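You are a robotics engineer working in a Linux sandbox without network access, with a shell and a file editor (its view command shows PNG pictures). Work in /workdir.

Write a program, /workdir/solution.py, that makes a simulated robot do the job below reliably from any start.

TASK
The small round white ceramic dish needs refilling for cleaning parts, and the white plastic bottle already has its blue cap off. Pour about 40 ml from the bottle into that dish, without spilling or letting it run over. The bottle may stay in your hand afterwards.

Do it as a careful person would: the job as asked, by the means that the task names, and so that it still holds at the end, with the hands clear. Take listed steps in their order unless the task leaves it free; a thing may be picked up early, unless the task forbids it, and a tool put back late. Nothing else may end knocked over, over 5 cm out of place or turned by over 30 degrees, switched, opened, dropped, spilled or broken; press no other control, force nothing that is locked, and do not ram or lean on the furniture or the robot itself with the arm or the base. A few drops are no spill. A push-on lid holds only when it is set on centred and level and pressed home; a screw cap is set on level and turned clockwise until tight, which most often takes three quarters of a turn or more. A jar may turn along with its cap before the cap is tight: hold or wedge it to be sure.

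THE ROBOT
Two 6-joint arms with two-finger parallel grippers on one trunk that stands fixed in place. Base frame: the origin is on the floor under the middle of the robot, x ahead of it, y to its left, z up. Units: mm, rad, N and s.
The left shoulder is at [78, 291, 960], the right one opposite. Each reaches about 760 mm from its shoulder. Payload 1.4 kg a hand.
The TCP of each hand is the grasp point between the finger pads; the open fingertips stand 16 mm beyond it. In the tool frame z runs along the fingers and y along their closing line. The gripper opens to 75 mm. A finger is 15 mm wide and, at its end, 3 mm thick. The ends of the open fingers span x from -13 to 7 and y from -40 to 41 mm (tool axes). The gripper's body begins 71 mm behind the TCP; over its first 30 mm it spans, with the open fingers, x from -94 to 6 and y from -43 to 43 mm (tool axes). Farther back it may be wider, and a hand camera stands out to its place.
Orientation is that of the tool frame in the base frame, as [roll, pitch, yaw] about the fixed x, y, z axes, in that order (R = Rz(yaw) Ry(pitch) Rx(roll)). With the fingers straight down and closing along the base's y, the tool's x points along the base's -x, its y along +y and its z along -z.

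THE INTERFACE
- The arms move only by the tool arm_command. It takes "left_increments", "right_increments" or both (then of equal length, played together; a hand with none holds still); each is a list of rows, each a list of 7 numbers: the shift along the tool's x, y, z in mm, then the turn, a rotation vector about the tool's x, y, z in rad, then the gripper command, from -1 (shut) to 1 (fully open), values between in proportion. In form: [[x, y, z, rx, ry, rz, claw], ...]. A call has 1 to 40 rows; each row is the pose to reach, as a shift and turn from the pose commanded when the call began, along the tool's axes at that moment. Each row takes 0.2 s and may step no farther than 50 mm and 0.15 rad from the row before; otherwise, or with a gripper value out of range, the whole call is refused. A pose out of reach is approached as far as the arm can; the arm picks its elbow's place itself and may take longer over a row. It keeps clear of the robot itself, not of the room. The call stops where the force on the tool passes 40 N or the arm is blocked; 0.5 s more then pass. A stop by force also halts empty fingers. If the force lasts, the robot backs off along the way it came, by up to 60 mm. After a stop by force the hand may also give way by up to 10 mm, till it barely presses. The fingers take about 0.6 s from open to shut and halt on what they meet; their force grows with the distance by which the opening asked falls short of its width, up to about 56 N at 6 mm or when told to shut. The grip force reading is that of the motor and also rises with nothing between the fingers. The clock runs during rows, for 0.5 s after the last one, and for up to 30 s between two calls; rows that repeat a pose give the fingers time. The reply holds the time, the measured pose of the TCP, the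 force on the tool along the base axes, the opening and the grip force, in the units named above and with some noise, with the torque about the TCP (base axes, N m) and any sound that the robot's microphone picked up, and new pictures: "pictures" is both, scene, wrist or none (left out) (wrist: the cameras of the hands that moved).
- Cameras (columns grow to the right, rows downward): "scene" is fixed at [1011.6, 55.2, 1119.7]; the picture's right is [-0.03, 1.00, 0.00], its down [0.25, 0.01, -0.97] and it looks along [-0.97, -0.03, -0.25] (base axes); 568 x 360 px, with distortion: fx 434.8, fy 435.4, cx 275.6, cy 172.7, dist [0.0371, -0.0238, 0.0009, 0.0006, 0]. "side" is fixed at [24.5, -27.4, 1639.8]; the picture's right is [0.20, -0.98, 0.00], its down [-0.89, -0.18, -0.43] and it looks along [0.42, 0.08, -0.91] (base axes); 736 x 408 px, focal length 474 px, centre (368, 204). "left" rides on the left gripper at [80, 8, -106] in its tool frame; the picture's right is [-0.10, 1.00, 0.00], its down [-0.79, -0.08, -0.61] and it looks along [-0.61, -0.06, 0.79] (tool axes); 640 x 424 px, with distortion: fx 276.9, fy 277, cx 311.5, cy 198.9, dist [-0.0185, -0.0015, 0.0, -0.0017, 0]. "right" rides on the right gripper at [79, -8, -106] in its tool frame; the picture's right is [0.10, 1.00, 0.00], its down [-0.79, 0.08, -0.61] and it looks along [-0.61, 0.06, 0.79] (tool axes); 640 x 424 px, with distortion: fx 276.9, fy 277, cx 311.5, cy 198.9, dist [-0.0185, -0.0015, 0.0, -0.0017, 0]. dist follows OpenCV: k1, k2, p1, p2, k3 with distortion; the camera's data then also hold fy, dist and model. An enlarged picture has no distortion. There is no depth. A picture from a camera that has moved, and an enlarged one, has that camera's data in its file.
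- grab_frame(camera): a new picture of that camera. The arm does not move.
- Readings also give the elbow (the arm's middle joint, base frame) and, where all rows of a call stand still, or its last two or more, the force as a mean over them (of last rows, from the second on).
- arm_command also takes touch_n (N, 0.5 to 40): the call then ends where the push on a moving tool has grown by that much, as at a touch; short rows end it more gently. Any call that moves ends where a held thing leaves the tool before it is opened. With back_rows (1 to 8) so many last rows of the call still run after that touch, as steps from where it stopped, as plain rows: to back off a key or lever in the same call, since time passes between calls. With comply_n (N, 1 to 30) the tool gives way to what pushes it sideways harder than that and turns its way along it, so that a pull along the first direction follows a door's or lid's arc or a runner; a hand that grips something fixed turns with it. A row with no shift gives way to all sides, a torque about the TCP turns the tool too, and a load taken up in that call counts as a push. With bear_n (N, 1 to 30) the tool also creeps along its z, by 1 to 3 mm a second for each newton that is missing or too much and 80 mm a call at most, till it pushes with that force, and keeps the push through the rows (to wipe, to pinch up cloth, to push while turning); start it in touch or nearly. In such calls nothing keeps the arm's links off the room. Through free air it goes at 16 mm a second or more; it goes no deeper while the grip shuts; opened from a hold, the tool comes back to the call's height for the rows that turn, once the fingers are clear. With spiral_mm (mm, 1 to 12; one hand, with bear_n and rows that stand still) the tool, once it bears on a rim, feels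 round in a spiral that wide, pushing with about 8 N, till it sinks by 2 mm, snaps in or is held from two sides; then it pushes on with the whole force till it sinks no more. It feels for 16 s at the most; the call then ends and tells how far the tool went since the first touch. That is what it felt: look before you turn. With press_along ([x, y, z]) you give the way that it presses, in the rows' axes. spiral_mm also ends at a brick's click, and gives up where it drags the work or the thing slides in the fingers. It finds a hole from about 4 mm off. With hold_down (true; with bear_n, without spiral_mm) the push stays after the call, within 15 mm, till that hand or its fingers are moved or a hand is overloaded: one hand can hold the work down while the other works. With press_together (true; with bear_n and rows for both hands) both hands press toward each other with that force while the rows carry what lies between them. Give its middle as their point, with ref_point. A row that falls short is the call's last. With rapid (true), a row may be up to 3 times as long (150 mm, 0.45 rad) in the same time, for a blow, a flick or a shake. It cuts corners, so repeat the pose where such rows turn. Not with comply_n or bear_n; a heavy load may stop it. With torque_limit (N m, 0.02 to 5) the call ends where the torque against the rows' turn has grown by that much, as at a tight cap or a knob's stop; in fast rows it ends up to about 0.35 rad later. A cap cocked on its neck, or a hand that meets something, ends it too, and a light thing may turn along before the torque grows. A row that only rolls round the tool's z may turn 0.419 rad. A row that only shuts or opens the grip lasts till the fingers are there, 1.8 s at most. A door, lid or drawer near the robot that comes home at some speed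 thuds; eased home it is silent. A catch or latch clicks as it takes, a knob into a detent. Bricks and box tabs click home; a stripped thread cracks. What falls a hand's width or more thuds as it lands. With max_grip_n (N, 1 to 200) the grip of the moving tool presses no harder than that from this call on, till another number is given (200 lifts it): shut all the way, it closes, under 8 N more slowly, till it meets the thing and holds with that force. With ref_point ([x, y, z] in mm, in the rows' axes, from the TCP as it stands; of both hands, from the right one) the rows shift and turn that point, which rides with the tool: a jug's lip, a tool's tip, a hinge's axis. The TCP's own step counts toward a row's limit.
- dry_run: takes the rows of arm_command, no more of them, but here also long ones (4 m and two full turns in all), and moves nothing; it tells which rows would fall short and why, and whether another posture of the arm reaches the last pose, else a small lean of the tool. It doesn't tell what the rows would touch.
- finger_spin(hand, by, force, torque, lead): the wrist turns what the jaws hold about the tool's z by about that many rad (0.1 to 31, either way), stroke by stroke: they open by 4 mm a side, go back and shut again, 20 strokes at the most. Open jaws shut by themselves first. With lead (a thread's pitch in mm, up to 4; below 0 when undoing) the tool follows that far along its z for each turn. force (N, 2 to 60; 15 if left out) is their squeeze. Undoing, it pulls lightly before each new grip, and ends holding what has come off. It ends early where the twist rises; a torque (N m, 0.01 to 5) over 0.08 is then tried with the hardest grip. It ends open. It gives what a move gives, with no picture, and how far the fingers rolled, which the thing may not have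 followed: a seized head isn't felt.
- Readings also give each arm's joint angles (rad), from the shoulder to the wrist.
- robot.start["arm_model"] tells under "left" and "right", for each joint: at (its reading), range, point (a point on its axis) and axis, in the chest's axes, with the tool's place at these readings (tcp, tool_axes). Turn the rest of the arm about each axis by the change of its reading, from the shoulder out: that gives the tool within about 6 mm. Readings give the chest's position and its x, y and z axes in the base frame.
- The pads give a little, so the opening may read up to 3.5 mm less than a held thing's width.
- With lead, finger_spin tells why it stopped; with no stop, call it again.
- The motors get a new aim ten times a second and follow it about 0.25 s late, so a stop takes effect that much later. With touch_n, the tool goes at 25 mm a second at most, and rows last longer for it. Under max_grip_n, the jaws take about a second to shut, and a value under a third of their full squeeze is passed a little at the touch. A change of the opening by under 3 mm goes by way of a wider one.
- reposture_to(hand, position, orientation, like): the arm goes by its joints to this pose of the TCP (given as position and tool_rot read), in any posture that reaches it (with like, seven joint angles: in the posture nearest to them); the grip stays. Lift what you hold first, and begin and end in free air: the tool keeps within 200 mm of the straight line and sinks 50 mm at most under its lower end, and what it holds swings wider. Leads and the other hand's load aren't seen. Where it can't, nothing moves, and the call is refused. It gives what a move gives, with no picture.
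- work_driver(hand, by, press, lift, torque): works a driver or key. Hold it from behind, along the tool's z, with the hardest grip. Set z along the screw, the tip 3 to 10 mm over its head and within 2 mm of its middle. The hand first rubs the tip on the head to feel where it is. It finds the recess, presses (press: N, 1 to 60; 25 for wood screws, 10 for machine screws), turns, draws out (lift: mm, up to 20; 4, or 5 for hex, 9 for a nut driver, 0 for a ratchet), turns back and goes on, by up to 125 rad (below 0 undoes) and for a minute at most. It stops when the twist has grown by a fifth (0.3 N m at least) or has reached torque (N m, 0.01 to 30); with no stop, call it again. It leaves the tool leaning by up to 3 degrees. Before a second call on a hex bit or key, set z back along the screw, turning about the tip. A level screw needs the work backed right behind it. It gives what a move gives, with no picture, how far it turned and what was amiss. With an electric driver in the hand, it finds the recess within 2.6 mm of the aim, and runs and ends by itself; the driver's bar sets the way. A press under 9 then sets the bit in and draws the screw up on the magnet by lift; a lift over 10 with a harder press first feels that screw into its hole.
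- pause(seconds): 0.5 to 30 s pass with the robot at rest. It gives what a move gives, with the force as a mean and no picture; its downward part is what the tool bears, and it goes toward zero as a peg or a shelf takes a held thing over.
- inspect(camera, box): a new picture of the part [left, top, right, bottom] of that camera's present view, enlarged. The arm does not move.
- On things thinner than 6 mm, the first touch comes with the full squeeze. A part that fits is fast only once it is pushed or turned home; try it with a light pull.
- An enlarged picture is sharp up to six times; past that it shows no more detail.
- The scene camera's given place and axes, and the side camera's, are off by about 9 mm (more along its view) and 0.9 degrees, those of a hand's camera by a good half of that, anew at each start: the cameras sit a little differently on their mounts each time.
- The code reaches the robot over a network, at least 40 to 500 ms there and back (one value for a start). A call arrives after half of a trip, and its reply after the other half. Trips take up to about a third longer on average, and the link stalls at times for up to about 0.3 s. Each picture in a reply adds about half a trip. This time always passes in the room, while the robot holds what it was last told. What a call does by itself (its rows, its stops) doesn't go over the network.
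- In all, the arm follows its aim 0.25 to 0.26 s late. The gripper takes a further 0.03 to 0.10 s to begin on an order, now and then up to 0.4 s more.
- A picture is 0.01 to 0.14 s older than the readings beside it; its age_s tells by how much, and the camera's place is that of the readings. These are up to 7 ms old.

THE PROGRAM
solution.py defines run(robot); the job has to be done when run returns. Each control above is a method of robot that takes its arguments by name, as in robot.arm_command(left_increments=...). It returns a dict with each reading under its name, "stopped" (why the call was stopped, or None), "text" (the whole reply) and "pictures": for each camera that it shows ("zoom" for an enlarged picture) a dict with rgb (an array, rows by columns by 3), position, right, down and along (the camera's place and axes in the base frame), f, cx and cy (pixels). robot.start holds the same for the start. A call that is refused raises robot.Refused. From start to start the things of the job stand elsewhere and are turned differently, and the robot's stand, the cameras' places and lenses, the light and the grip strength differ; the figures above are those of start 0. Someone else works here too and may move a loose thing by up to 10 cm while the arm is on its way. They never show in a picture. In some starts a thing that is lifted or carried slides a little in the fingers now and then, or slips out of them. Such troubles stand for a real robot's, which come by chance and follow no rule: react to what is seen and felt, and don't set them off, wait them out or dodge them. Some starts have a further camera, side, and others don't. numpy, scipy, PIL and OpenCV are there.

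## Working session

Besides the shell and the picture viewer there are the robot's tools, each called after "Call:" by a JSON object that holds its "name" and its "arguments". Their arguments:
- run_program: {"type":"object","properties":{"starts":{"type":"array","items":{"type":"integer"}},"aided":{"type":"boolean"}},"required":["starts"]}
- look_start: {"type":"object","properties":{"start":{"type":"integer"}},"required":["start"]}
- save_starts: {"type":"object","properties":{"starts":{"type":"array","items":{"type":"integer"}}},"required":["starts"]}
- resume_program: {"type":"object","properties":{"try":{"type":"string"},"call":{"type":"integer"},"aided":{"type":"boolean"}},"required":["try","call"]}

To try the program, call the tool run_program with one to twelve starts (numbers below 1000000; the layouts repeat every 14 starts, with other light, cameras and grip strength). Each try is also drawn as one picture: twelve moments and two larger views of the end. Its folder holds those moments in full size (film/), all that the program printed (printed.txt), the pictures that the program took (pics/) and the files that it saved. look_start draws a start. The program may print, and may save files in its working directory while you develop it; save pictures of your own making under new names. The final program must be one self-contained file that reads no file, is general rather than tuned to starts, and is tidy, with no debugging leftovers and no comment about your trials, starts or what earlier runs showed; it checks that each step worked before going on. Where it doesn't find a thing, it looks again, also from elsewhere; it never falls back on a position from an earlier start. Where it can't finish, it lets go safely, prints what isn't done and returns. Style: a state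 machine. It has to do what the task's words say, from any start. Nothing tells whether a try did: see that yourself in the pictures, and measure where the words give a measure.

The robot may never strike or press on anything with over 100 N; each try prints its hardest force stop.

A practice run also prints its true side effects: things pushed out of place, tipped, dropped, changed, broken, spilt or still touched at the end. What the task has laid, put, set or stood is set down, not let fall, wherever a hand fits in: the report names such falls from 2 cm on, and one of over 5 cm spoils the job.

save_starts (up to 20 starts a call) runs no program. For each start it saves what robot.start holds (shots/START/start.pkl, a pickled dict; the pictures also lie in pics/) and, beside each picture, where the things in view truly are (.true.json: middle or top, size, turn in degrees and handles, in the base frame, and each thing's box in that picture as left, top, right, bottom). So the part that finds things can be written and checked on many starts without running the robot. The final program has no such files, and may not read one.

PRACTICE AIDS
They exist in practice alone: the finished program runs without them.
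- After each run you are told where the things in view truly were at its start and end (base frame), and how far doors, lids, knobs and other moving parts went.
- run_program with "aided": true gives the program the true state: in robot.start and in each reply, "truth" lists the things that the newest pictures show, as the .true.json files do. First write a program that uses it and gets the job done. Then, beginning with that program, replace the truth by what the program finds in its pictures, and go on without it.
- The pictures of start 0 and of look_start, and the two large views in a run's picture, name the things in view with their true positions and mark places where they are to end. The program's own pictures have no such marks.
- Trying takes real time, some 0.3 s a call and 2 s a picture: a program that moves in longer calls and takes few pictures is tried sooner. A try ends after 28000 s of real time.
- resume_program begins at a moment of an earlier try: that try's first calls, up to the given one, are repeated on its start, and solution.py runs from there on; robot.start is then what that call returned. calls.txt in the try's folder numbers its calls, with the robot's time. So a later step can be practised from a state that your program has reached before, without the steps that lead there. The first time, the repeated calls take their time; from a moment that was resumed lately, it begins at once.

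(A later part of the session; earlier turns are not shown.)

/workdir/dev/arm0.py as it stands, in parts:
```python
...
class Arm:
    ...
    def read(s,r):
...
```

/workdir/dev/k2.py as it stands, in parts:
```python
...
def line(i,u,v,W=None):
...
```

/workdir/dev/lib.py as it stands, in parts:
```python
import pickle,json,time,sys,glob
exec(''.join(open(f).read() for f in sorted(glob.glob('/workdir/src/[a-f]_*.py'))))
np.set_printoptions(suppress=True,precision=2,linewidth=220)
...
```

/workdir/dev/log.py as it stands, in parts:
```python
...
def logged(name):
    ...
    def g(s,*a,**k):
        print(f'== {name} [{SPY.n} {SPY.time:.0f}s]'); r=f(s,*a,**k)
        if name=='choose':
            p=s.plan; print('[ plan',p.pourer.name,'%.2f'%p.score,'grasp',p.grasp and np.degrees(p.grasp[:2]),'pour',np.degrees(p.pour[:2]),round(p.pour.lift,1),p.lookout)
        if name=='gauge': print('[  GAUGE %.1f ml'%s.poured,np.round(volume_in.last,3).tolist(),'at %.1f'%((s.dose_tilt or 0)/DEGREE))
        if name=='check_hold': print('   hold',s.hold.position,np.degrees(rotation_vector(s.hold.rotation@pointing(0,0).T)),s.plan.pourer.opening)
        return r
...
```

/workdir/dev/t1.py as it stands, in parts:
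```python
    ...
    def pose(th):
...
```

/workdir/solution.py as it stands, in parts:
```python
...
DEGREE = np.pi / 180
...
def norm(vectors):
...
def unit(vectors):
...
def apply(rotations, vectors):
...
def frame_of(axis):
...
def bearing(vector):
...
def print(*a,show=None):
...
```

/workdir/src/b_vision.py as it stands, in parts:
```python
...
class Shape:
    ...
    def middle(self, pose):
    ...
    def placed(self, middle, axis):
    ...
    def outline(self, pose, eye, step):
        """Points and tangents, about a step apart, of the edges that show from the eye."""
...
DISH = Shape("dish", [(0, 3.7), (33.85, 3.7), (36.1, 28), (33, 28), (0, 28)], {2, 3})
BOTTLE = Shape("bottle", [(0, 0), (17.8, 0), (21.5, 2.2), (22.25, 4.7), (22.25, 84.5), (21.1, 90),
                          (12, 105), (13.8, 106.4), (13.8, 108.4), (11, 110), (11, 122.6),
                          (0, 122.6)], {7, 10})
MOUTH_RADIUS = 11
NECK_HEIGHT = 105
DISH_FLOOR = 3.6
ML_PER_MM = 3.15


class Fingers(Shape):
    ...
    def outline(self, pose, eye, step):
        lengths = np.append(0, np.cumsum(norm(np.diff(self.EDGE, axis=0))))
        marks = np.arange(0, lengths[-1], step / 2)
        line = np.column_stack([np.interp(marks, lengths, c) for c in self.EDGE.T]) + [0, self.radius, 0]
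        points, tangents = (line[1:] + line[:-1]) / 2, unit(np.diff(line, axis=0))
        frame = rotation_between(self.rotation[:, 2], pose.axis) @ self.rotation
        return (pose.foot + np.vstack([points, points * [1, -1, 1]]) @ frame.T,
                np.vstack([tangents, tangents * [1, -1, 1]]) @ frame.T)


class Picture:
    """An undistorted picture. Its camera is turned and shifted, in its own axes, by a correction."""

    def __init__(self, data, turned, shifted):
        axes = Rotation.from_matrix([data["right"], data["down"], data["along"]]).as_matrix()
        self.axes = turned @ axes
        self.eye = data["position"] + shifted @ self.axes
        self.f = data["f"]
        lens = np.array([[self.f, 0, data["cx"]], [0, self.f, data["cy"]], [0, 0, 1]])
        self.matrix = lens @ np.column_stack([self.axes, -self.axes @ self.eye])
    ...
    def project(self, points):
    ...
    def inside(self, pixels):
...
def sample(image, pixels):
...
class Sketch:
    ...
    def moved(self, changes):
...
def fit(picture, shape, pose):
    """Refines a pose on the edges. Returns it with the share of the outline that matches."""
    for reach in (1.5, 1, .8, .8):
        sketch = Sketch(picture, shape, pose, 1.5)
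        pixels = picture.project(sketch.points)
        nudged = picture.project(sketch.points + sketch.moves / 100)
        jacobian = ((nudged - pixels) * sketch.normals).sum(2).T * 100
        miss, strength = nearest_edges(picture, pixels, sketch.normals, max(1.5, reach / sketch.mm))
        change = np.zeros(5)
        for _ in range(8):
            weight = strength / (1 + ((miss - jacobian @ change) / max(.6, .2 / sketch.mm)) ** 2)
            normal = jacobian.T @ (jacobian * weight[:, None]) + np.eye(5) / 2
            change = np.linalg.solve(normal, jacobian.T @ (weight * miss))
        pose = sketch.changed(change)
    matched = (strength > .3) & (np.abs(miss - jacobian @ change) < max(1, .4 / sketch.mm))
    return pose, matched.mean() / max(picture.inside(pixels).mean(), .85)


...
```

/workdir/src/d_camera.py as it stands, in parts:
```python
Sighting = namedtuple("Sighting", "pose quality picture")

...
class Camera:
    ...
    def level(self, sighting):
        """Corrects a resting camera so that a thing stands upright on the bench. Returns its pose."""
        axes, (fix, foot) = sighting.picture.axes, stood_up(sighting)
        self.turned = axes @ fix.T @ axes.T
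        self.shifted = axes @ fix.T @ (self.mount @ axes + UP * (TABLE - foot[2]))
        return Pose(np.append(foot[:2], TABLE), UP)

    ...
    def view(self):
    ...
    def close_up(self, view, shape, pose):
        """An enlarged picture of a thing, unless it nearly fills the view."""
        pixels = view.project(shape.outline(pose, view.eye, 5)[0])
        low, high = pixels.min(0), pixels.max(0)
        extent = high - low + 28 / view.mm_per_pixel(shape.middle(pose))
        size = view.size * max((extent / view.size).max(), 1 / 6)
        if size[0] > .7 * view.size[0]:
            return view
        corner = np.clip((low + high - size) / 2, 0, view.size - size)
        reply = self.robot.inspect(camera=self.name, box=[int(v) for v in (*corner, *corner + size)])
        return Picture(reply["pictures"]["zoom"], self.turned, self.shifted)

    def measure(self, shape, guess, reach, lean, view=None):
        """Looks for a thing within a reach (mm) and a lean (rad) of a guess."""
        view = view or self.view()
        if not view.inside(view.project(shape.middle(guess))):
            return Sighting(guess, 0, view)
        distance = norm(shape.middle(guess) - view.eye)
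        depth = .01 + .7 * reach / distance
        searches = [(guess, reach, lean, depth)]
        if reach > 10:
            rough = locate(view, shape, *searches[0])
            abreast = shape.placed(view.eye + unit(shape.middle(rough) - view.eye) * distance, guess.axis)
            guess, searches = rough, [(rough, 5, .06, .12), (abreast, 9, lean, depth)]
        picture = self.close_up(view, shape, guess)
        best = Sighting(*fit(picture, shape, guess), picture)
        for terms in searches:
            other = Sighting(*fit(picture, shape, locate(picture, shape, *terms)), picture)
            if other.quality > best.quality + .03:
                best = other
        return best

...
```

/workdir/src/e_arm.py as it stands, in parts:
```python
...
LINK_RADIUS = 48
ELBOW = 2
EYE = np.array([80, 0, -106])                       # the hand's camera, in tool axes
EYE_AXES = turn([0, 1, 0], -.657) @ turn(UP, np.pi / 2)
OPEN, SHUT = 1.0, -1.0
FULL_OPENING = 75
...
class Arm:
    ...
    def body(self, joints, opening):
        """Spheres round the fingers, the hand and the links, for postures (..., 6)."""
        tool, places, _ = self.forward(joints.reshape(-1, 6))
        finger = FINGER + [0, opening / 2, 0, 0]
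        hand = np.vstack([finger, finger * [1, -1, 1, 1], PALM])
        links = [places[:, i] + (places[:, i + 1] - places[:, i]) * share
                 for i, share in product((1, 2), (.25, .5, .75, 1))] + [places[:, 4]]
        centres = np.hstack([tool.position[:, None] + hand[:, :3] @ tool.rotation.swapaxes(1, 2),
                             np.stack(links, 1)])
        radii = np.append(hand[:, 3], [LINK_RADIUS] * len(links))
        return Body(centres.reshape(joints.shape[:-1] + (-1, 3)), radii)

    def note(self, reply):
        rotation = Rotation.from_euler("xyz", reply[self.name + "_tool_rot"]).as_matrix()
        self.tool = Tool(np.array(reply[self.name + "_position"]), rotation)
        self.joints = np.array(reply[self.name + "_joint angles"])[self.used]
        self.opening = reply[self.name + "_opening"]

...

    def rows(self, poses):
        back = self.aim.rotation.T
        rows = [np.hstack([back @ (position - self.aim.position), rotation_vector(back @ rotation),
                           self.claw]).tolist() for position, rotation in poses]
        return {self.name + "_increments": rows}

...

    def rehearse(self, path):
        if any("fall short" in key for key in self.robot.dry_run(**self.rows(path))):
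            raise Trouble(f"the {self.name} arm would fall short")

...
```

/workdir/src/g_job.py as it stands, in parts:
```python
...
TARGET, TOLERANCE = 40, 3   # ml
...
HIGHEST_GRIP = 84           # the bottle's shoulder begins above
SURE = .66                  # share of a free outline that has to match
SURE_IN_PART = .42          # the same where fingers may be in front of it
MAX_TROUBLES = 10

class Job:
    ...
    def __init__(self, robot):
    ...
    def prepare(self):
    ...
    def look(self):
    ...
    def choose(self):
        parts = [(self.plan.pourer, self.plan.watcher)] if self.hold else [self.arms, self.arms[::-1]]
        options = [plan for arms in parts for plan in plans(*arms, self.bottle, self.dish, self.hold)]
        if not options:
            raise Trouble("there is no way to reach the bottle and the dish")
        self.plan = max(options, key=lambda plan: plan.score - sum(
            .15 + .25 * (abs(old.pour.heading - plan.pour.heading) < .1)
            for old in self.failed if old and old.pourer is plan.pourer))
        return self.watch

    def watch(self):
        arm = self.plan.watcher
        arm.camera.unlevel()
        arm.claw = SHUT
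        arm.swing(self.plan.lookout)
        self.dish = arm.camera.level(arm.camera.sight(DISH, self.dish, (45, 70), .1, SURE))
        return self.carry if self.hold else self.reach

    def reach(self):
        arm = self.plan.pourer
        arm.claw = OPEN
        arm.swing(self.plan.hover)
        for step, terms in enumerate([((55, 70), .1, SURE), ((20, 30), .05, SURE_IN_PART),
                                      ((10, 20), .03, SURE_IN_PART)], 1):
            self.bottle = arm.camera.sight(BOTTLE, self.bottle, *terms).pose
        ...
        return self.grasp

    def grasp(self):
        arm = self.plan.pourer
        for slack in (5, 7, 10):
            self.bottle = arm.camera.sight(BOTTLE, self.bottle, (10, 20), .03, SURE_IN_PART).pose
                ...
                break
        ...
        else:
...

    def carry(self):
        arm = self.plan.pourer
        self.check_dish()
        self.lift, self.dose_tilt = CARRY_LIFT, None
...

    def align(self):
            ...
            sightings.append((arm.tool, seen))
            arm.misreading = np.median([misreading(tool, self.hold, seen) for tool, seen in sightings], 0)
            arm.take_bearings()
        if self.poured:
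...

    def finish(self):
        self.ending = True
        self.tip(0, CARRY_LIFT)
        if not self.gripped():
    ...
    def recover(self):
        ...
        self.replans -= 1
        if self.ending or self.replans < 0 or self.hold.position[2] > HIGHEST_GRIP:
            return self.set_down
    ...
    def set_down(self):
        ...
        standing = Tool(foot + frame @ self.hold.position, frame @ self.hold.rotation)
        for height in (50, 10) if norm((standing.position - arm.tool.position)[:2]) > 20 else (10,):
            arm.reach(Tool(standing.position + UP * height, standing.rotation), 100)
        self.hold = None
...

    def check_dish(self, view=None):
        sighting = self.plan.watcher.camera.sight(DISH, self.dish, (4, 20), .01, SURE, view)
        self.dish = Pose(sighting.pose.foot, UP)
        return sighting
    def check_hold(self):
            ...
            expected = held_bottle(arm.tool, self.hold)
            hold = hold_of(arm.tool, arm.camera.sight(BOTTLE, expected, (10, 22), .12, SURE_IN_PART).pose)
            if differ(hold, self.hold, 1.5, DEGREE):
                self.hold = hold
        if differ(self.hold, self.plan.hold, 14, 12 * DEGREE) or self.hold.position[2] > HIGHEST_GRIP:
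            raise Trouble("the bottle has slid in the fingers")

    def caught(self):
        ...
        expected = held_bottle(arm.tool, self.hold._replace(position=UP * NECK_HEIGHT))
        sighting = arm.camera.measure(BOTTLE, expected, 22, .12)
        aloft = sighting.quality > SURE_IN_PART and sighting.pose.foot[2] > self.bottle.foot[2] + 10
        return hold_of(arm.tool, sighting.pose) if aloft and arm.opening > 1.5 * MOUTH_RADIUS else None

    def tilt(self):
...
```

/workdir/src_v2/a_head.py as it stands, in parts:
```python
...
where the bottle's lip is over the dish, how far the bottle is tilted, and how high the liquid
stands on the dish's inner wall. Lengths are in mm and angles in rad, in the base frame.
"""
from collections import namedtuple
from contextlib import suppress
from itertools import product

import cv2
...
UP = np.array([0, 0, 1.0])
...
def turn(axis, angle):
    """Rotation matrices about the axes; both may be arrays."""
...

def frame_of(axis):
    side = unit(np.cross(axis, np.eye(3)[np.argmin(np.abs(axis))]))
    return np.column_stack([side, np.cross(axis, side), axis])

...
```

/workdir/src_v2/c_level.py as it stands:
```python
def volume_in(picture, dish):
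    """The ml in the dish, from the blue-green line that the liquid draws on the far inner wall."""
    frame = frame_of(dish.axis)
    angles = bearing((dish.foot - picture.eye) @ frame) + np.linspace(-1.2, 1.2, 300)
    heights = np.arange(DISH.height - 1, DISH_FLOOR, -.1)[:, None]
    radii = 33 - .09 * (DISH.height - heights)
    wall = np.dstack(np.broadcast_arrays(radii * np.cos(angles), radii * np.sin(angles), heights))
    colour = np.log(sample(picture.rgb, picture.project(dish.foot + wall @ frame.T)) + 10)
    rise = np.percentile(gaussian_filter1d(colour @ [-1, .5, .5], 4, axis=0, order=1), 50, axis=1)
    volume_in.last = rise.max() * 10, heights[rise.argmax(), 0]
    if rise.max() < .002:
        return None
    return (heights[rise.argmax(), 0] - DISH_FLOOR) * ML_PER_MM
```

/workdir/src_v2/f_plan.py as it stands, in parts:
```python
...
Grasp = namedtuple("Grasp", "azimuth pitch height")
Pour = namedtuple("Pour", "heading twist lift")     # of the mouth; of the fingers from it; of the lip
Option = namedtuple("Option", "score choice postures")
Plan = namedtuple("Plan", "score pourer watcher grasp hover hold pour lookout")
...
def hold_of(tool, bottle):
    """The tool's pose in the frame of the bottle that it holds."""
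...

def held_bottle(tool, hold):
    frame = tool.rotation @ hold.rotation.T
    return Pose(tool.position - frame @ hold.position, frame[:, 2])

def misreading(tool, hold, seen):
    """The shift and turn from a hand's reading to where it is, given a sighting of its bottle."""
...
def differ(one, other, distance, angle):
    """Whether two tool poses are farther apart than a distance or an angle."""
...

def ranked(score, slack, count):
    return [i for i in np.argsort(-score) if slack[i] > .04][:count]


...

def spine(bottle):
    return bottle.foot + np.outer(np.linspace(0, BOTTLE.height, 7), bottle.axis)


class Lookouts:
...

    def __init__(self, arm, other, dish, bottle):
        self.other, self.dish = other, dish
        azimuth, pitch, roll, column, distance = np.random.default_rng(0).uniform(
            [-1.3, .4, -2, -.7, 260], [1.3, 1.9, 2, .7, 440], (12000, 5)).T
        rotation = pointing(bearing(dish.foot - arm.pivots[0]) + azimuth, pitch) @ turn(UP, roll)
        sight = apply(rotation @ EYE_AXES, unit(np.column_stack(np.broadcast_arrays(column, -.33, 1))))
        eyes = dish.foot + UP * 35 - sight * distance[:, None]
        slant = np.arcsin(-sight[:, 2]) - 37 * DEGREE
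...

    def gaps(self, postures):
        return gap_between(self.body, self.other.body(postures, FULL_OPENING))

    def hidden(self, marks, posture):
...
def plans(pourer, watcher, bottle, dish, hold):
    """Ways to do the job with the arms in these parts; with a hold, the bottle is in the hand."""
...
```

```bash
cd /workdir; python3 - <<'EOF'
def edit(name, *pairs):
    p='/workdir/src/'+name; s=open(p).read()
    for old,new in pairs:
        assert s.count(old)==1,(name,old,s.count(old))
        s=s.replace(old,new)
    open(p,'w').write(s)

edit('b_vision.py',
("""MOUTH_RADIUS = 11
NECK_HEIGHT = 105
DISH_FLOOR = 3.6
ML_PER_MM = 3.15
""","""MOUTH_RADIUS, NECK_HEIGHT = 11, 105     # of the bottle
DISH_FLOOR = 3.6                        # height of the dish's inner floor
ML_PER_MM = 3.15                        # of the level over that floor
"""),
("""        line = np.column_stack([np.interp(marks, lengths, c) for c in self.EDGE.T]) + [0, self.radius, 0]
        points, tangents = (line[1:] + line[:-1]) / 2, unit(np.diff(line, axis=0))
""","""        line = np.column_stack([np.interp(marks, lengths, column) for column in self.EDGE.T])
        points = (line[1:] + line[:-1]) / 2 + [0, self.radius, 0]
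        tangents = unit(np.diff(line, axis=0))
"""),
('''"""An undistorted picture. Its camera is turned and shifted, in its own axes, by a correction."""''',
 '''"""An undistorted picture, with its camera turned and shifted by a correction."""'''),
("""    return pose, matched.mean() / max(picture.inside(pixels).mean(), .85)
""","""    return pose, matched.mean() / max(picture.inside(pixels).mean(), .85)
"""),
)
open('/workdir/src/c_level.py','w').write('''def volume_in(picture, dish):
    """The ml in the dish, from the blue-green line that the liquid draws on the far inner wall.
    None if no such line shows."""
    frame = frame_of(dish.axis)
    angles = bearing((dish.foot - picture.eye) @ frame) + np.linspace(-1.2, 1.2, 300)
    heights = np.arange(DISH.height - 1, DISH_FLOOR, -.1)[:, None]
    radii = 33 - .09 * (DISH.height - heights)
    wall = np.dstack(np.broadcast_arrays(radii * np.cos(angles), radii * np.sin(angles), heights))
    colour = np.log(sample(picture.rgb, picture.project(dish.foot + wall @ frame.T)) + 10)
    rise = np.median(gaussian_filter1d(colour @ [-1, .5, .5], 4, axis=0, order=1), axis=1)
    if rise.max() < .002:
        return None
    return (heights[rise.argmax(), 0] - DISH_FLOOR) * ML_PER_MM


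''')
edit('d_camera.py',
("""Sighting = namedtuple""","""# ---------------------------------------------------------------- cameras

Sighting = namedtuple"""),
('''"""Corrects a resting camera so that a thing stands upright on the bench. Returns its pose."""''',
 '''"""Corrects a resting camera so that a thing stands upright on the bench; gives its pose."""'''),
("""        reply = self.robot.inspect(camera=self.name, box=[int(v) for v in (*corner, *corner + size)])
""","""        box = [int(edge) for edge in (*corner, *corner + size)]
        reply = self.robot.inspect(camera=self.name, box=box)
"""),
("""        if not view.inside(view.project(shape.middle(guess))):
            return Sighting(guess, 0, view)
""","""        if view.inside(view.project(shape.outline(guess, view.eye, 2)[0])).sum() < 30:
            return Sighting(guess, 0, view)
"""),
("""            abreast = shape.placed(view.eye + unit(shape.middle(rough) - view.eye) * distance, guess.axis)
            guess, searches = rough, [(rough, 5, .06, .12), (abreast, 9, lean, depth)]
""","""            on_ray = view.eye + unit(shape.middle(rough) - view.eye) * distance
            searches = [(rough, 5, .06, .12), (shape.placed(on_ray, guess.axis), 9, lean, depth)]
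            guess = rough
"""),
('''        """Looks for a thing within a reach (mm) and a lean (rad) of a guess."""''',
 '''        """Looks for a thing within a reach (mm) and a lean (rad) of a guess. A wide search is
        refined in an enlarged picture, both at the distance found and at the one guessed."""'''),
)
edit('e_arm.py',
("centres.reshape(joints.shape[:-1] + (-1, 3))","centres.reshape(joints.shape[:-1] + (len(radii), 3))"),
("""    def rows(self, poses):
""","""    def rows(self, poses):
        \"\"\"Tool poses in the form that the arm's commands take.\"\"\"
"""),
("""    def note(self, reply):
""","""    def note(self, reply):
        \"\"\"Takes the arm's readings from a reply.\"\"\"
"""),
)
edit('f_plan.py',
("""Pour = namedtuple("Pour", "heading twist lift")     # of the mouth; of the fingers from it; of the lip
""","""Pour = namedtuple("Pour", "heading twist lift")     # of the mouth, of the fingers, of the lip
"""),
("""        sight = apply(rotation @ EYE_AXES, unit(np.column_stack(np.broadcast_arrays(column, -.33, 1))))
""","""        in_picture = np.column_stack(np.broadcast_arrays(column, -.33, 1))
        sight = apply(rotation @ EYE_AXES, unit(in_picture))
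"""),
)
edit('g_job.py',
("""SURE_IN_PART = .42          # the same where fingers may be in front of it
""","""SURE_OF_RIM = .6            # the same for the dish, whose rim may fade into glare
SURE_IN_PART = .42          # the same where fingers may be in front of it
"""),
("""        parts = [(self.plan.pourer, self.plan.watcher)] if self.hold else [self.arms, self.arms[::-1]]
        options = [plan for arms in parts for plan in plans(*arms, self.bottle, self.dish, self.hold)]
        if not options:
""","""        \"\"\"Takes the best plan, less gladly one like those that have led to trouble.\"\"\"
        options = [plan for pourer, watcher in (self.arms, self.arms[::-1])
                   if not self.hold or pourer is self.plan.pourer
                   for plan in plans(pourer, watcher, self.bottle, self.dish, self.hold)]
        if not options:
"""),
("""    def watch(self):
""","""    def watch(self):
        \"\"\"Brings the free hand's camera to where it looks into the dish.\"\"\"
"""),
("arm.camera.sight(DISH, self.dish, (45, 70), .1, SURE))","arm.camera.sight(DISH, self.dish, (45, 70), .1, SURE_OF_RIM))"),
("""    def reach(self):
""","""    def reach(self):
        \"\"\"Nears the bottle in steps, with a new look before each.\"\"\"
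"""),
("""    def grasp(self):
""","""    def grasp(self):
        \"\"\"Shuts the fingers once the bottle is seen between them, and lifts it.\"\"\"
"""),
("""    def carry(self):
""","""    def carry(self):
        \"\"\"Takes the upright bottle to the dish's side.\"\"\"
"""),
("""            arm.misreading = np.median([misreading(tool, self.hold, seen) for tool, seen in sightings], 0)
""","""            errors = [misreading(tool, self.hold, pose) for tool, pose in sightings]
            arm.misreading = np.median(errors, 0)
"""),
("""    def finish(self):
""","""    def finish(self):
        \"\"\"Holds the bottle upright beside the dish, or puts it back if too little came out.\"\"\"
"""),
("""        sighting = self.plan.watcher.camera.sight(DISH, self.dish, (4, 20), .01, SURE, view)
""","""        \"\"\"Measures where the dish stands, as it may have been moved.\"\"\"
        sighting = self.plan.watcher.camera.sight(DISH, self.dish, (4, 20), .01, SURE_OF_RIM, view)
"""),
("""            hold = hold_of(arm.tool, arm.camera.sight(BOTTLE, expected, (10, 22), .12, SURE_IN_PART).pose)
""","""            seen = arm.camera.sight(BOTTLE, expected, (10, 22), .12, SURE_IN_PART).pose
            hold = hold_of(arm.tool, seen)
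"""),
("""        if differ(self.hold, self.plan.hold, 14, 12 * DEGREE) or self.hold.position[2] > HIGHEST_GRIP:
""","""        if self.held_too_high() or differ(self.hold, self.plan.hold, 14, 12 * DEGREE):
"""),
("self.replans < 0 or self.hold.position[2] > HIGHEST_GRIP:","self.replans < 0 or self.held_too_high():"),
("""    def check_dish(self, view=None):
""","""    def held_too_high(self):
        return self.hold.position[2] > HIGHEST_GRIP

    def check_dish(self, view=None):
"""),
("""        sighting = arm.camera.measure(BOTTLE, expected, 22, .12)
        aloft = sighting.quality > SURE_IN_PART and sighting.pose.foot[2] > self.bottle.foot[2] + 10
        return hold_of(arm.tool, sighting.pose) if aloft and arm.opening > 1.5 * MOUTH_RADIUS else None
""","""        seen, quality, _ = arm.camera.measure(BOTTLE, expected, 22, .12)
        aloft = quality > SURE_IN_PART and seen.foot[2] > self.bottle.foot[2] + 10
        return hold_of(arm.tool, seen) if aloft and arm.opening > 1.5 * MOUTH_RADIUS else None
"""),
("""        for height in (50, 10) if norm((standing.position - arm.tool.position)[:2]) > 20 else (10,):
""","""        over_it = norm((standing.position - arm.tool.position)[:2]) < 20
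        for height in (10,) if over_it else (50, 10):
"""),
)
s=open('/workdir/dev/log.py').read()
s=s.replace(",np.round(volume_in.last,3).tolist(),",",[0,s.gauged],")
open('/workdir/dev/log.py','w').write(s)
EOF
sed -i "s/(\[\\\\d.\]+).\* at /([\\\\d.]+).* at /" dev/summ.py; ./build.sh; awk 'length>100 {print FILENAME": "FNR": "length}' src/*.py; python3 dev/t10.py | tail -4; sed -n '/^# -* the job/,$p' solution.py
```

```text
1088 solution.py
[850, 470] [850, -470] 0
[400, 0] [860, 480] 0
[860, 0] [400, 0] 0
[200, 0] [200, 100] 64
# ---------------------------------------------------------------- the job

TARGET, TOLERANCE = 40, 3   # ml
FIRST_DOSE, TOP_UP = 25, 15     # ml at most, with the level gauged after each
FLOW_TILT = 82 * DEGREE     # the liquid reaches the lip
ML_PER_RAD = 4.9 / DEGREE
GRIP_FORCE = 30
HIGHEST_GRIP = 84           # the bottle's shoulder begins above
SURE = .66                  # share of a free outline that has to match
SURE_OF_RIM = .6            # the same for the dish, whose rim may fade into glare
SURE_IN_PART = .42          # the same where fingers may be in front of it
MAX_TROUBLES = 10


class Job:
    """The state machine: each state does a step, checks it and returns the next state."""

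    def __init__(self, robot):
        self.robot = robot
        self.arms = [Arm(robot, "left"), Arm(robot, "right")]
        self.fixed = [Camera(robot, name) for name in ("scene", "side")
                      if name in robot.start["pictures"]]
        self.bottle = self.dish = self.plan = None
        self.hold = None            # how the bottle sits in the hand, while it does
        self.azimuth = 0            # from which it was taken
        self.replans = 0            # how often a new plan may yet be made with it in the hand
        self.lift = CARRY_LIFT
        self.dose_tilt = None       # of the last dose under the present plan
        self.poured, self.gauged = 0, False
        self.failed = []            # for each trouble, the plan that may be to blame
        self.ending = False

    def run(self):
        state = self.prepare
        while state and len(self.failed) < MAX_TROUBLES + 4:
            try:
                state = state()
            except (Trouble, self.robot.Refused) as trouble:
                print(f"Trouble in step {state.__name__}: {trouble}.")
                self.failed.append(None if self.hold and not self.gripped() else self.plan)
                self.ending |= len(self.failed) >= MAX_TROUBLES
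                state = self.recover
        self.report()

    # ------------------------------------------------------------ states

    def prepare(self):
        for arm in self.arms:
            arm.camera.calibrate(arm.tool, arm.opening)
        return self.look

    def look(self):
        self.dish = self.find(DISH)
        if not self.hold:
            self.bottle = self.find(BOTTLE)
        return self.choose

    def choose(self):
        """Takes the best plan, less gladly one like those that have led to trouble."""
        options = [plan for pourer, watcher in (self.arms, self.arms[::-1])
                   if not self.hold or pourer is self.plan.pourer
                   for plan in plans(pourer, watcher, self.bottle, self.dish, self.hold)]
        if not options:
            raise Trouble("there is no way to reach the bottle and the dish")
        self.plan = max(options, key=lambda plan: plan.score - sum(
            .15 + .25 * (abs(old.pour.heading - plan.pour.heading) < .1)
            for old in self.failed if old and old.pourer is plan.pourer))
        return self.watch

    def watch(self):
        """Brings the free hand's camera to where it looks into the dish."""
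        arm = self.plan.watcher
        arm.camera.unlevel()
        arm.claw = SHUT
        arm.swing(self.plan.lookout)
        self.dish = arm.camera.level(arm.camera.sight(DISH, self.dish, (45, 70), .1, SURE_OF_RIM))
        return self.carry if self.hold else self.reach

    def reach(self):
        """Nears the bottle in steps, with a new look before each."""
        arm = self.plan.pourer
        arm.claw = OPEN
        arm.swing(self.plan.hover)
        for step, terms in enumerate([((55, 70), .1, SURE), ((20, 30), .05, SURE_IN_PART),
                                      ((10, 20), .03, SURE_IN_PART)], 1):
            self.bottle = arm.camera.sight(BOTTLE, self.bottle, *terms).pose
            arm.reach(approach(self.bottle, self.plan.grasp)[step], 80)
        return self.grasp

    def grasp(self):
        """Shuts the fingers once the bottle is seen between them, and lifts it."""
        arm = self.plan.pourer
        for slack in (5, 7, 10):
            self.bottle = arm.camera.sight(BOTTLE, self.bottle, (10, 20), .03, SURE_IN_PART).pose
            hold = hold_of(arm.tool, self.bottle)
            if not differ(hold, self.plan.hold, slack, .2):
                break
            arm.reach(approach(self.bottle, self.plan.grasp)[-1], 80)
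        else:
            raise Trouble("the bottle is not between the fingers")
        arm.grip(SHUT, max_grip_n=GRIP_FORCE)
        if not self.gripped():
            raise Trouble("the fingers have not closed on the bottle")
        self.hold, self.azimuth, self.replans = hold, self.plan.grasp.azimuth, 2
        arm.reach(Tool(arm.tool.position + UP * 50, arm.tool.rotation), 70, 8)
        self.check_hold()
        return self.carry

    def carry(self):
        """Takes the upright bottle to the dish's side."""
        arm = self.plan.pourer
        self.check_dish()
        self.lift, self.dose_tilt = CARRY_LIFT, None
        too_high = self.bottle.foot[2] - TABLE      # the hand read so where the bottle stood
        arm.reach(self.pose_at(0, CARRY_LIFT + too_high), 120, 8)
        arm.aim = self.pose_at(0, CARRY_LIFT)
        self.check_dish()
        return self.align

    def align(self):
        """Tilts the bottle over the dish and finds, from several sightings, where it truly is."""
        arm, camera, sightings = self.plan.pourer, self.plan.watcher.camera, []
        for stage in (RESTING, NEARER, READY):
            self.tip(*stage)
            self.check_hold()
            if sightings:
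                arm.take_bearings()
            view, expected = camera.view(), held_bottle(arm.aim, self.hold)
            self.check_dish(view)
            seen = camera.sight(HeldBottle(arm.aim, expected), expected,
                                (10, 30) if sightings else (30, 60), .08, SURE, view).pose
            sightings.append((arm.tool, seen))
            errors = [misreading(tool, self.hold, pose) for tool, pose in sightings]
            arm.misreading = np.median(errors, 0)
            arm.take_bearings()
        if self.poured:
            self.tip(*RESTING)
            return self.gauge
        return self.pour

    def pour(self):
        """Tips the bottle so far that a dose runs out, and back."""
        arm = self.plan.pourer
        wanted = min(TARGET, self.poured + TOP_UP) if self.poured else FIRST_DOSE
        tilt = FLOW_TILT + wanted / ML_PER_RAD
        if self.dose_tilt:
            tilt = self.dose_tilt + (wanted - self.poured) / ML_PER_RAD
        if tilt > MAX_TILT + 2 * DEGREE:
            return self.finish
        if self.poured:
            self.tip(*READY)
            self.check_hold()
            self.check_dish()
            arm.take_bearings()
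        arm.rehearse([self.pose_at(tilt, 0), self.pose_at(MAX_TILT, 0)])
        self.poured, self.gauged, self.dose_tilt = wanted, False, tilt
        self.tip(tilt, 0, spin=.14, rest=20)
        self.tip(*RESTING)
        return self.gauge

    def gauge(self):
        """Reads the level once it has settled. If none shows, the tilt has to tell the amount."""
        for _ in range(3):
            self.robot.pause(seconds=3)
            sighting = self.check_dish()
            volume = volume_in(sighting.picture, sighting.pose)
            if volume is not None:
                self.poured, self.gauged = volume, True
                break
        return self.finish if self.poured > TARGET - TOLERANCE else self.pour

    def finish(self):
        """Holds the bottle upright beside the dish, or puts it back if too little came out."""
        self.ending = True
        self.tip(0, CARRY_LIFT)
        if not self.gripped():
            raise Trouble("the bottle has slipped")
        return None if self.poured > TARGET - TOLERANCE else self.set_down

    def recover(self):
        """Gets the bottle upright, and keeps it in the hand for a new plan if it sits well."""
        if self.hold and self.tilt() > NEARER[0]:
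            self.tip(*RESTING, rest=15)
        if self.hold and self.tilt() > .4:
            self.tip(0, CARRY_LIFT)
        if self.hold and not self.gripped():
            self.hold = self.caught()
        if not self.hold:
            return self.withdraw
        self.replans -= 1
        if self.ending or self.replans < 0 or self.held_too_high():
            return self.set_down
        return self.look

    def set_down(self):
        """Stands the bottle where it came from, or beside that if the dish is near there now."""
        arm = self.plan.pourer
        away = (self.bottle.foot - self.dish.foot) * [1, 1, 0]
        foot = self.bottle.foot + unit(away) * max(0, 90 - norm(away))
        frame = rotation_between(UP, self.bottle.axis) @ turn(UP, self.azimuth)
        standing = Tool(foot + frame @ self.hold.position, frame @ self.hold.rotation)
        over_it = norm((standing.position - arm.tool.position)[:2]) < 20
        for height in (10,) if over_it else (50, 10):
            arm.reach(Tool(standing.position + UP * height, standing.rotation), 100)
        self.hold = None
        arm.follow([Tool(standing.position - UP * 3, standing.rotation)], 20, rest=3)
        return self.withdraw

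    def withdraw(self):
        """Lets go and takes both arms back the way they came."""
        self.hold = None
        if self.plan:
            self.plan.pourer.grip(OPEN)
            self.plan.pourer.go_home()
            self.plan.watcher.go_home()
        return None if self.ending else self.look

    # ------------------------------------------------------------ their steps

    def find(self, shape):
        """Where a thing stands, from the first camera that shows it."""
        for camera in self.viewpoints():
            view = camera.view()
            for guess in search(view, shape):
                sighting = camera.measure(shape, guess, 12, .08, view)
                foot = sighting.pose.foot if camera in self.fixed else stood_up(sighting)[1]
                if sighting.quality > SURE and abs(foot[2] - TABLE) < 35:
                    return Pose(np.append(foot[:2], TABLE), UP)
        raise Trouble(f"the {shape.name} is not to be seen")

    def viewpoints(self):
        """The cameras as they are, then the empty hands' from several places over the bench."""
        if self.hold:
            yield self.plan.watcher.camera
        yield from self.fixed
        for inward, arm in product((.55, 0), [] if self.hold else self.arms):
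            azimuth = -inward * np.sign(arm.pivots[0, 1])
            place = np.append(arm.pivots[0, :2], TABLE) + turn(UP, azimuth) @ [300, 0, 280]
            joints, _ = arm.trace([Tool(place[None], pointing([azimuth], 70 * DEGREE))])
            arm.claw = OPEN
            arm.swing(joints[0, 0])
            yield arm.camera
            yield from self.fixed

    def gripped(self):
        return abs(self.plan.pourer.opening - 2 * BOTTLE.radius) < 6

    def held_too_high(self):
        return self.hold.position[2] > HIGHEST_GRIP

    def check_dish(self, view=None):
        """Measures where the dish stands, as it may have been moved."""
        sighting = self.plan.watcher.camera.sight(DISH, self.dish, (4, 20), .01, SURE_OF_RIM, view)
        self.dish = Pose(sighting.pose.foot, UP)
        return sighting

    def check_hold(self):
        """Measures how the bottle sits in the fingers, as it may have slid."""
        arm = self.plan.pourer
        if not self.gripped():
            raise Trouble("the bottle has slipped")
        with suppress(Trouble):
            expected = held_bottle(arm.tool, self.hold)
            seen = arm.camera.sight(BOTTLE, expected, (10, 22), .12, SURE_IN_PART).pose
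            hold = hold_of(arm.tool, seen)
            if differ(hold, self.hold, 1.5, DEGREE):
                self.hold = hold
        if self.held_too_high() or differ(self.hold, self.plan.hold, 14, 12 * DEGREE):
            raise Trouble("the bottle has slid in the fingers")

    def caught(self):
        """The hold on a slipped bottle, if it hangs above the bench by its shoulder or neck."""
        arm = self.plan.pourer
        expected = held_bottle(arm.tool, self.hold._replace(position=UP * NECK_HEIGHT))
        seen, quality, _ = arm.camera.measure(BOTTLE, expected, 22, .12)
        aloft = quality > SURE_IN_PART and seen.foot[2] > self.bottle.foot[2] + 10
        return hold_of(arm.tool, seen) if aloft and arm.opening > 1.5 * MOUTH_RADIUS else None

    def tilt(self):
        return tilt_of(held_bottle(self.plan.pourer.aim, self.hold))

    def pose_at(self, tilt, lift):
        return pouring(self.dish, self.plan.pour, self.hold, tilt, lift)

    def tip(self, tilt, lift, spin=.4, rest=1):
        """Tilts the bottle. Any lifting comes first, as the hand sags when it turns back."""
        shares = np.linspace(0, 1, 2 + int(abs(tilt - self.tilt()) / .06))[1:]
        tilts = np.interp(shares, [0, 1], [self.tilt(), tilt])
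        lifts = np.interp(shares, [0, .1 if lift > self.lift else 1], [self.lift, lift])
        self.lift = lift
        self.plan.pourer.follow(list(map(self.pose_at, tilts, lifts)), 120, spin, rest)

    def report(self):
        if self.poured <= TARGET - TOLERANCE:
            print(f"Not done: about {self.poured:.0f} of {TARGET} ml are poured into the dish.")
        elif self.gauged:
            print(f"Done: the dish holds about {self.poured:.0f} ml.")
        else:
            print(f"Poured about {TARGET} ml by the bottle's tilt; the level could not be checked.")


def run(robot):
    Job(robot).run()
```

```bash
cd /workdir; python3 - <<'EOF'
def edit(name, *pairs):
    p='/workdir/src/'+name; s=open(p).read()
    for old,new in pairs:
        assert s.count(old)==1,(name,old,s.count(old))
        s=s.replace(old,new)
    open(p,'w').write(s)
edit('g_job.py',
("""TARGET, TOLERANCE = 40, 3   # ml
FIRST_DOSE, TOP_UP = 25, 15     # ml at most, with the level gauged after each
FLOW_TILT = 82 * DEGREE     # the liquid reaches the lip
ML_PER_RAD = 4.9 / DEGREE
GRIP_FORCE = 30
HIGHEST_GRIP = 84           # the bottle's shoulder begins above
SURE = .66                  # share of a free outline that has to match
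SURE_OF_RIM = .6            # the same for the dish, whose rim may fade into glare
SURE_IN_PART = .42          # the same where fingers may be in front of it
MAX_TROUBLES = 10
""","""TARGET, TOLERANCE = 40, 3       # ml
FIRST_DOSE, TOP_UP = 25, 15     # ml at most, with the level gauged after each
FLOW_TILT = 82 * DEGREE         # the liquid reaches the lip
ML_PER_RAD = 4.9 / DEGREE       # run out as the bottle tips beyond that
GRIP_FORCE = 30                 # N
HIGHEST_GRIP = 84               # the bottle's shoulder begins above
SURE = .66                      # share of a free outline that has to match
SURE_OF_RIM = .6                # the same for the dish, whose rim may fade into glare
SURE_IN_PART = .42              # the same where fingers may be in front of it
MAX_TROUBLES = 10               # then the job is given up; a few more may come in letting go
"""),
("# the hand read so where the bottle stood","# the error in the hand's reading of heights"),
("""    def prepare(self):
""","""    def prepare(self):
        \"\"\"Checks the hands' cameras against their own fingers.\"\"\"
"""),
("""    def look(self):
""","""    def look(self):
        \"\"\"Finds the dish, and the bottle unless it is in the hand.\"\"\"
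"""),
)
edit('f_plan.py',
("""def ranked(score, slack, count):
""","""def ranked(score, slack, count):
    \"\"\"The indices of the best scores among the postures that keep off the joint stops.\"\"\"
"""),
("""def held_bottle(tool, hold):
""","""def held_bottle(tool, hold):
    \"\"\"The pose of the bottle in a hand.\"\"\"
"""),
("""def spine(bottle):
""","""def spine(bottle):
    \"\"\"Points along the bottle's axis.\"\"\"
"""),
("""    def gaps(self, postures):
""","""    def gaps(self, postures):
        \"\"\"The least gap (mm) from each lookout to the other arm in these postures.\"\"\"
"""),
("""    def __init__(self, arm, other, dish, bottle):
        self.other, self.dish = other, dish
""","""    def __init__(self, arm, other, dish, bottle):
        \"\"\"Draws hand poses that see the dish at a slant, and keeps the best within reach.\"\"\"
        self.other, self.dish = other, dish
"""),
)
edit('e_arm.py',
("""    def rehearse(self, path):
""","""    def rehearse(self, path):
        \"\"\"Checks, without moving, that the arm reaches these tool poses.\"\"\"
"""),
("EYE_AXES = turn([0, 1, 0], -.657) @ turn(UP, np.pi / 2)\n","EYE_AXES = turn([0, 1, 0], -.657) @ turn(UP, np.pi / 2)\n"),
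("ELBOW = 2\n","ELBOW = 2                                           # its place among the joints\n"),
)
edit('a_head.py',
('''stands on the dish's inner wall. Lengths are in mm and angles in rad, in the base frame.
''','''stands on the dish's inner wall. Lengths are in mm and angles in rad, in the base frame.

States: prepare, look, choose, watch, reach, grasp, carry, align, then pour and gauge in turns,
and finish. Trouble in any of them leads to recover, and from there through set_down and
withdraw, as far as needed, to a new look or to a safe end.
'''),
("""def frame_of(axis):
""","""def frame_of(axis):
    \"\"\"A rotation matrix whose z is the axis.\"\"\"
"""),
)
EOF
./build.sh; awk 'length>100' solution.py; grep -n "open(\|truth\|DEV\|\.last\|import " solution.py; python3 - <<'EOF'
import ast,re
s=open('/workdir/solution.py').read(); t=ast.parse(s)
names=set()
for n in ast.walk(t):
    if isinstance(n,(ast.FunctionDef,ast.ClassDef)): names.add(n.name)
    if isinstance(n,ast.Name) and isinstance(n.ctx,ast.Store): names.add(n.id)
    if isinstance(n,ast.alias): names.add(n.asname or n.name)
print('used once only:',[n for n in names if len(re.findall(r'\b'+re.escape(n)+r'\b',s))<2])
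EOF
cp solution.py final_a.py
```

```text
1101 solution.py
11:from collections import namedtuple
12:from contextlib import suppress
13:from itertools import product
15:import cv2
16:import numpy as np
17:from scipy.ndimage import gaussian_filter1d
18:from scipy.spatial.distance import cdist
19:from scipy.spatial.transform import Rotation
481:        self.misreading = np.zeros((2, 3))      # the shift and turn from its reading to the truth
used once only: []
```

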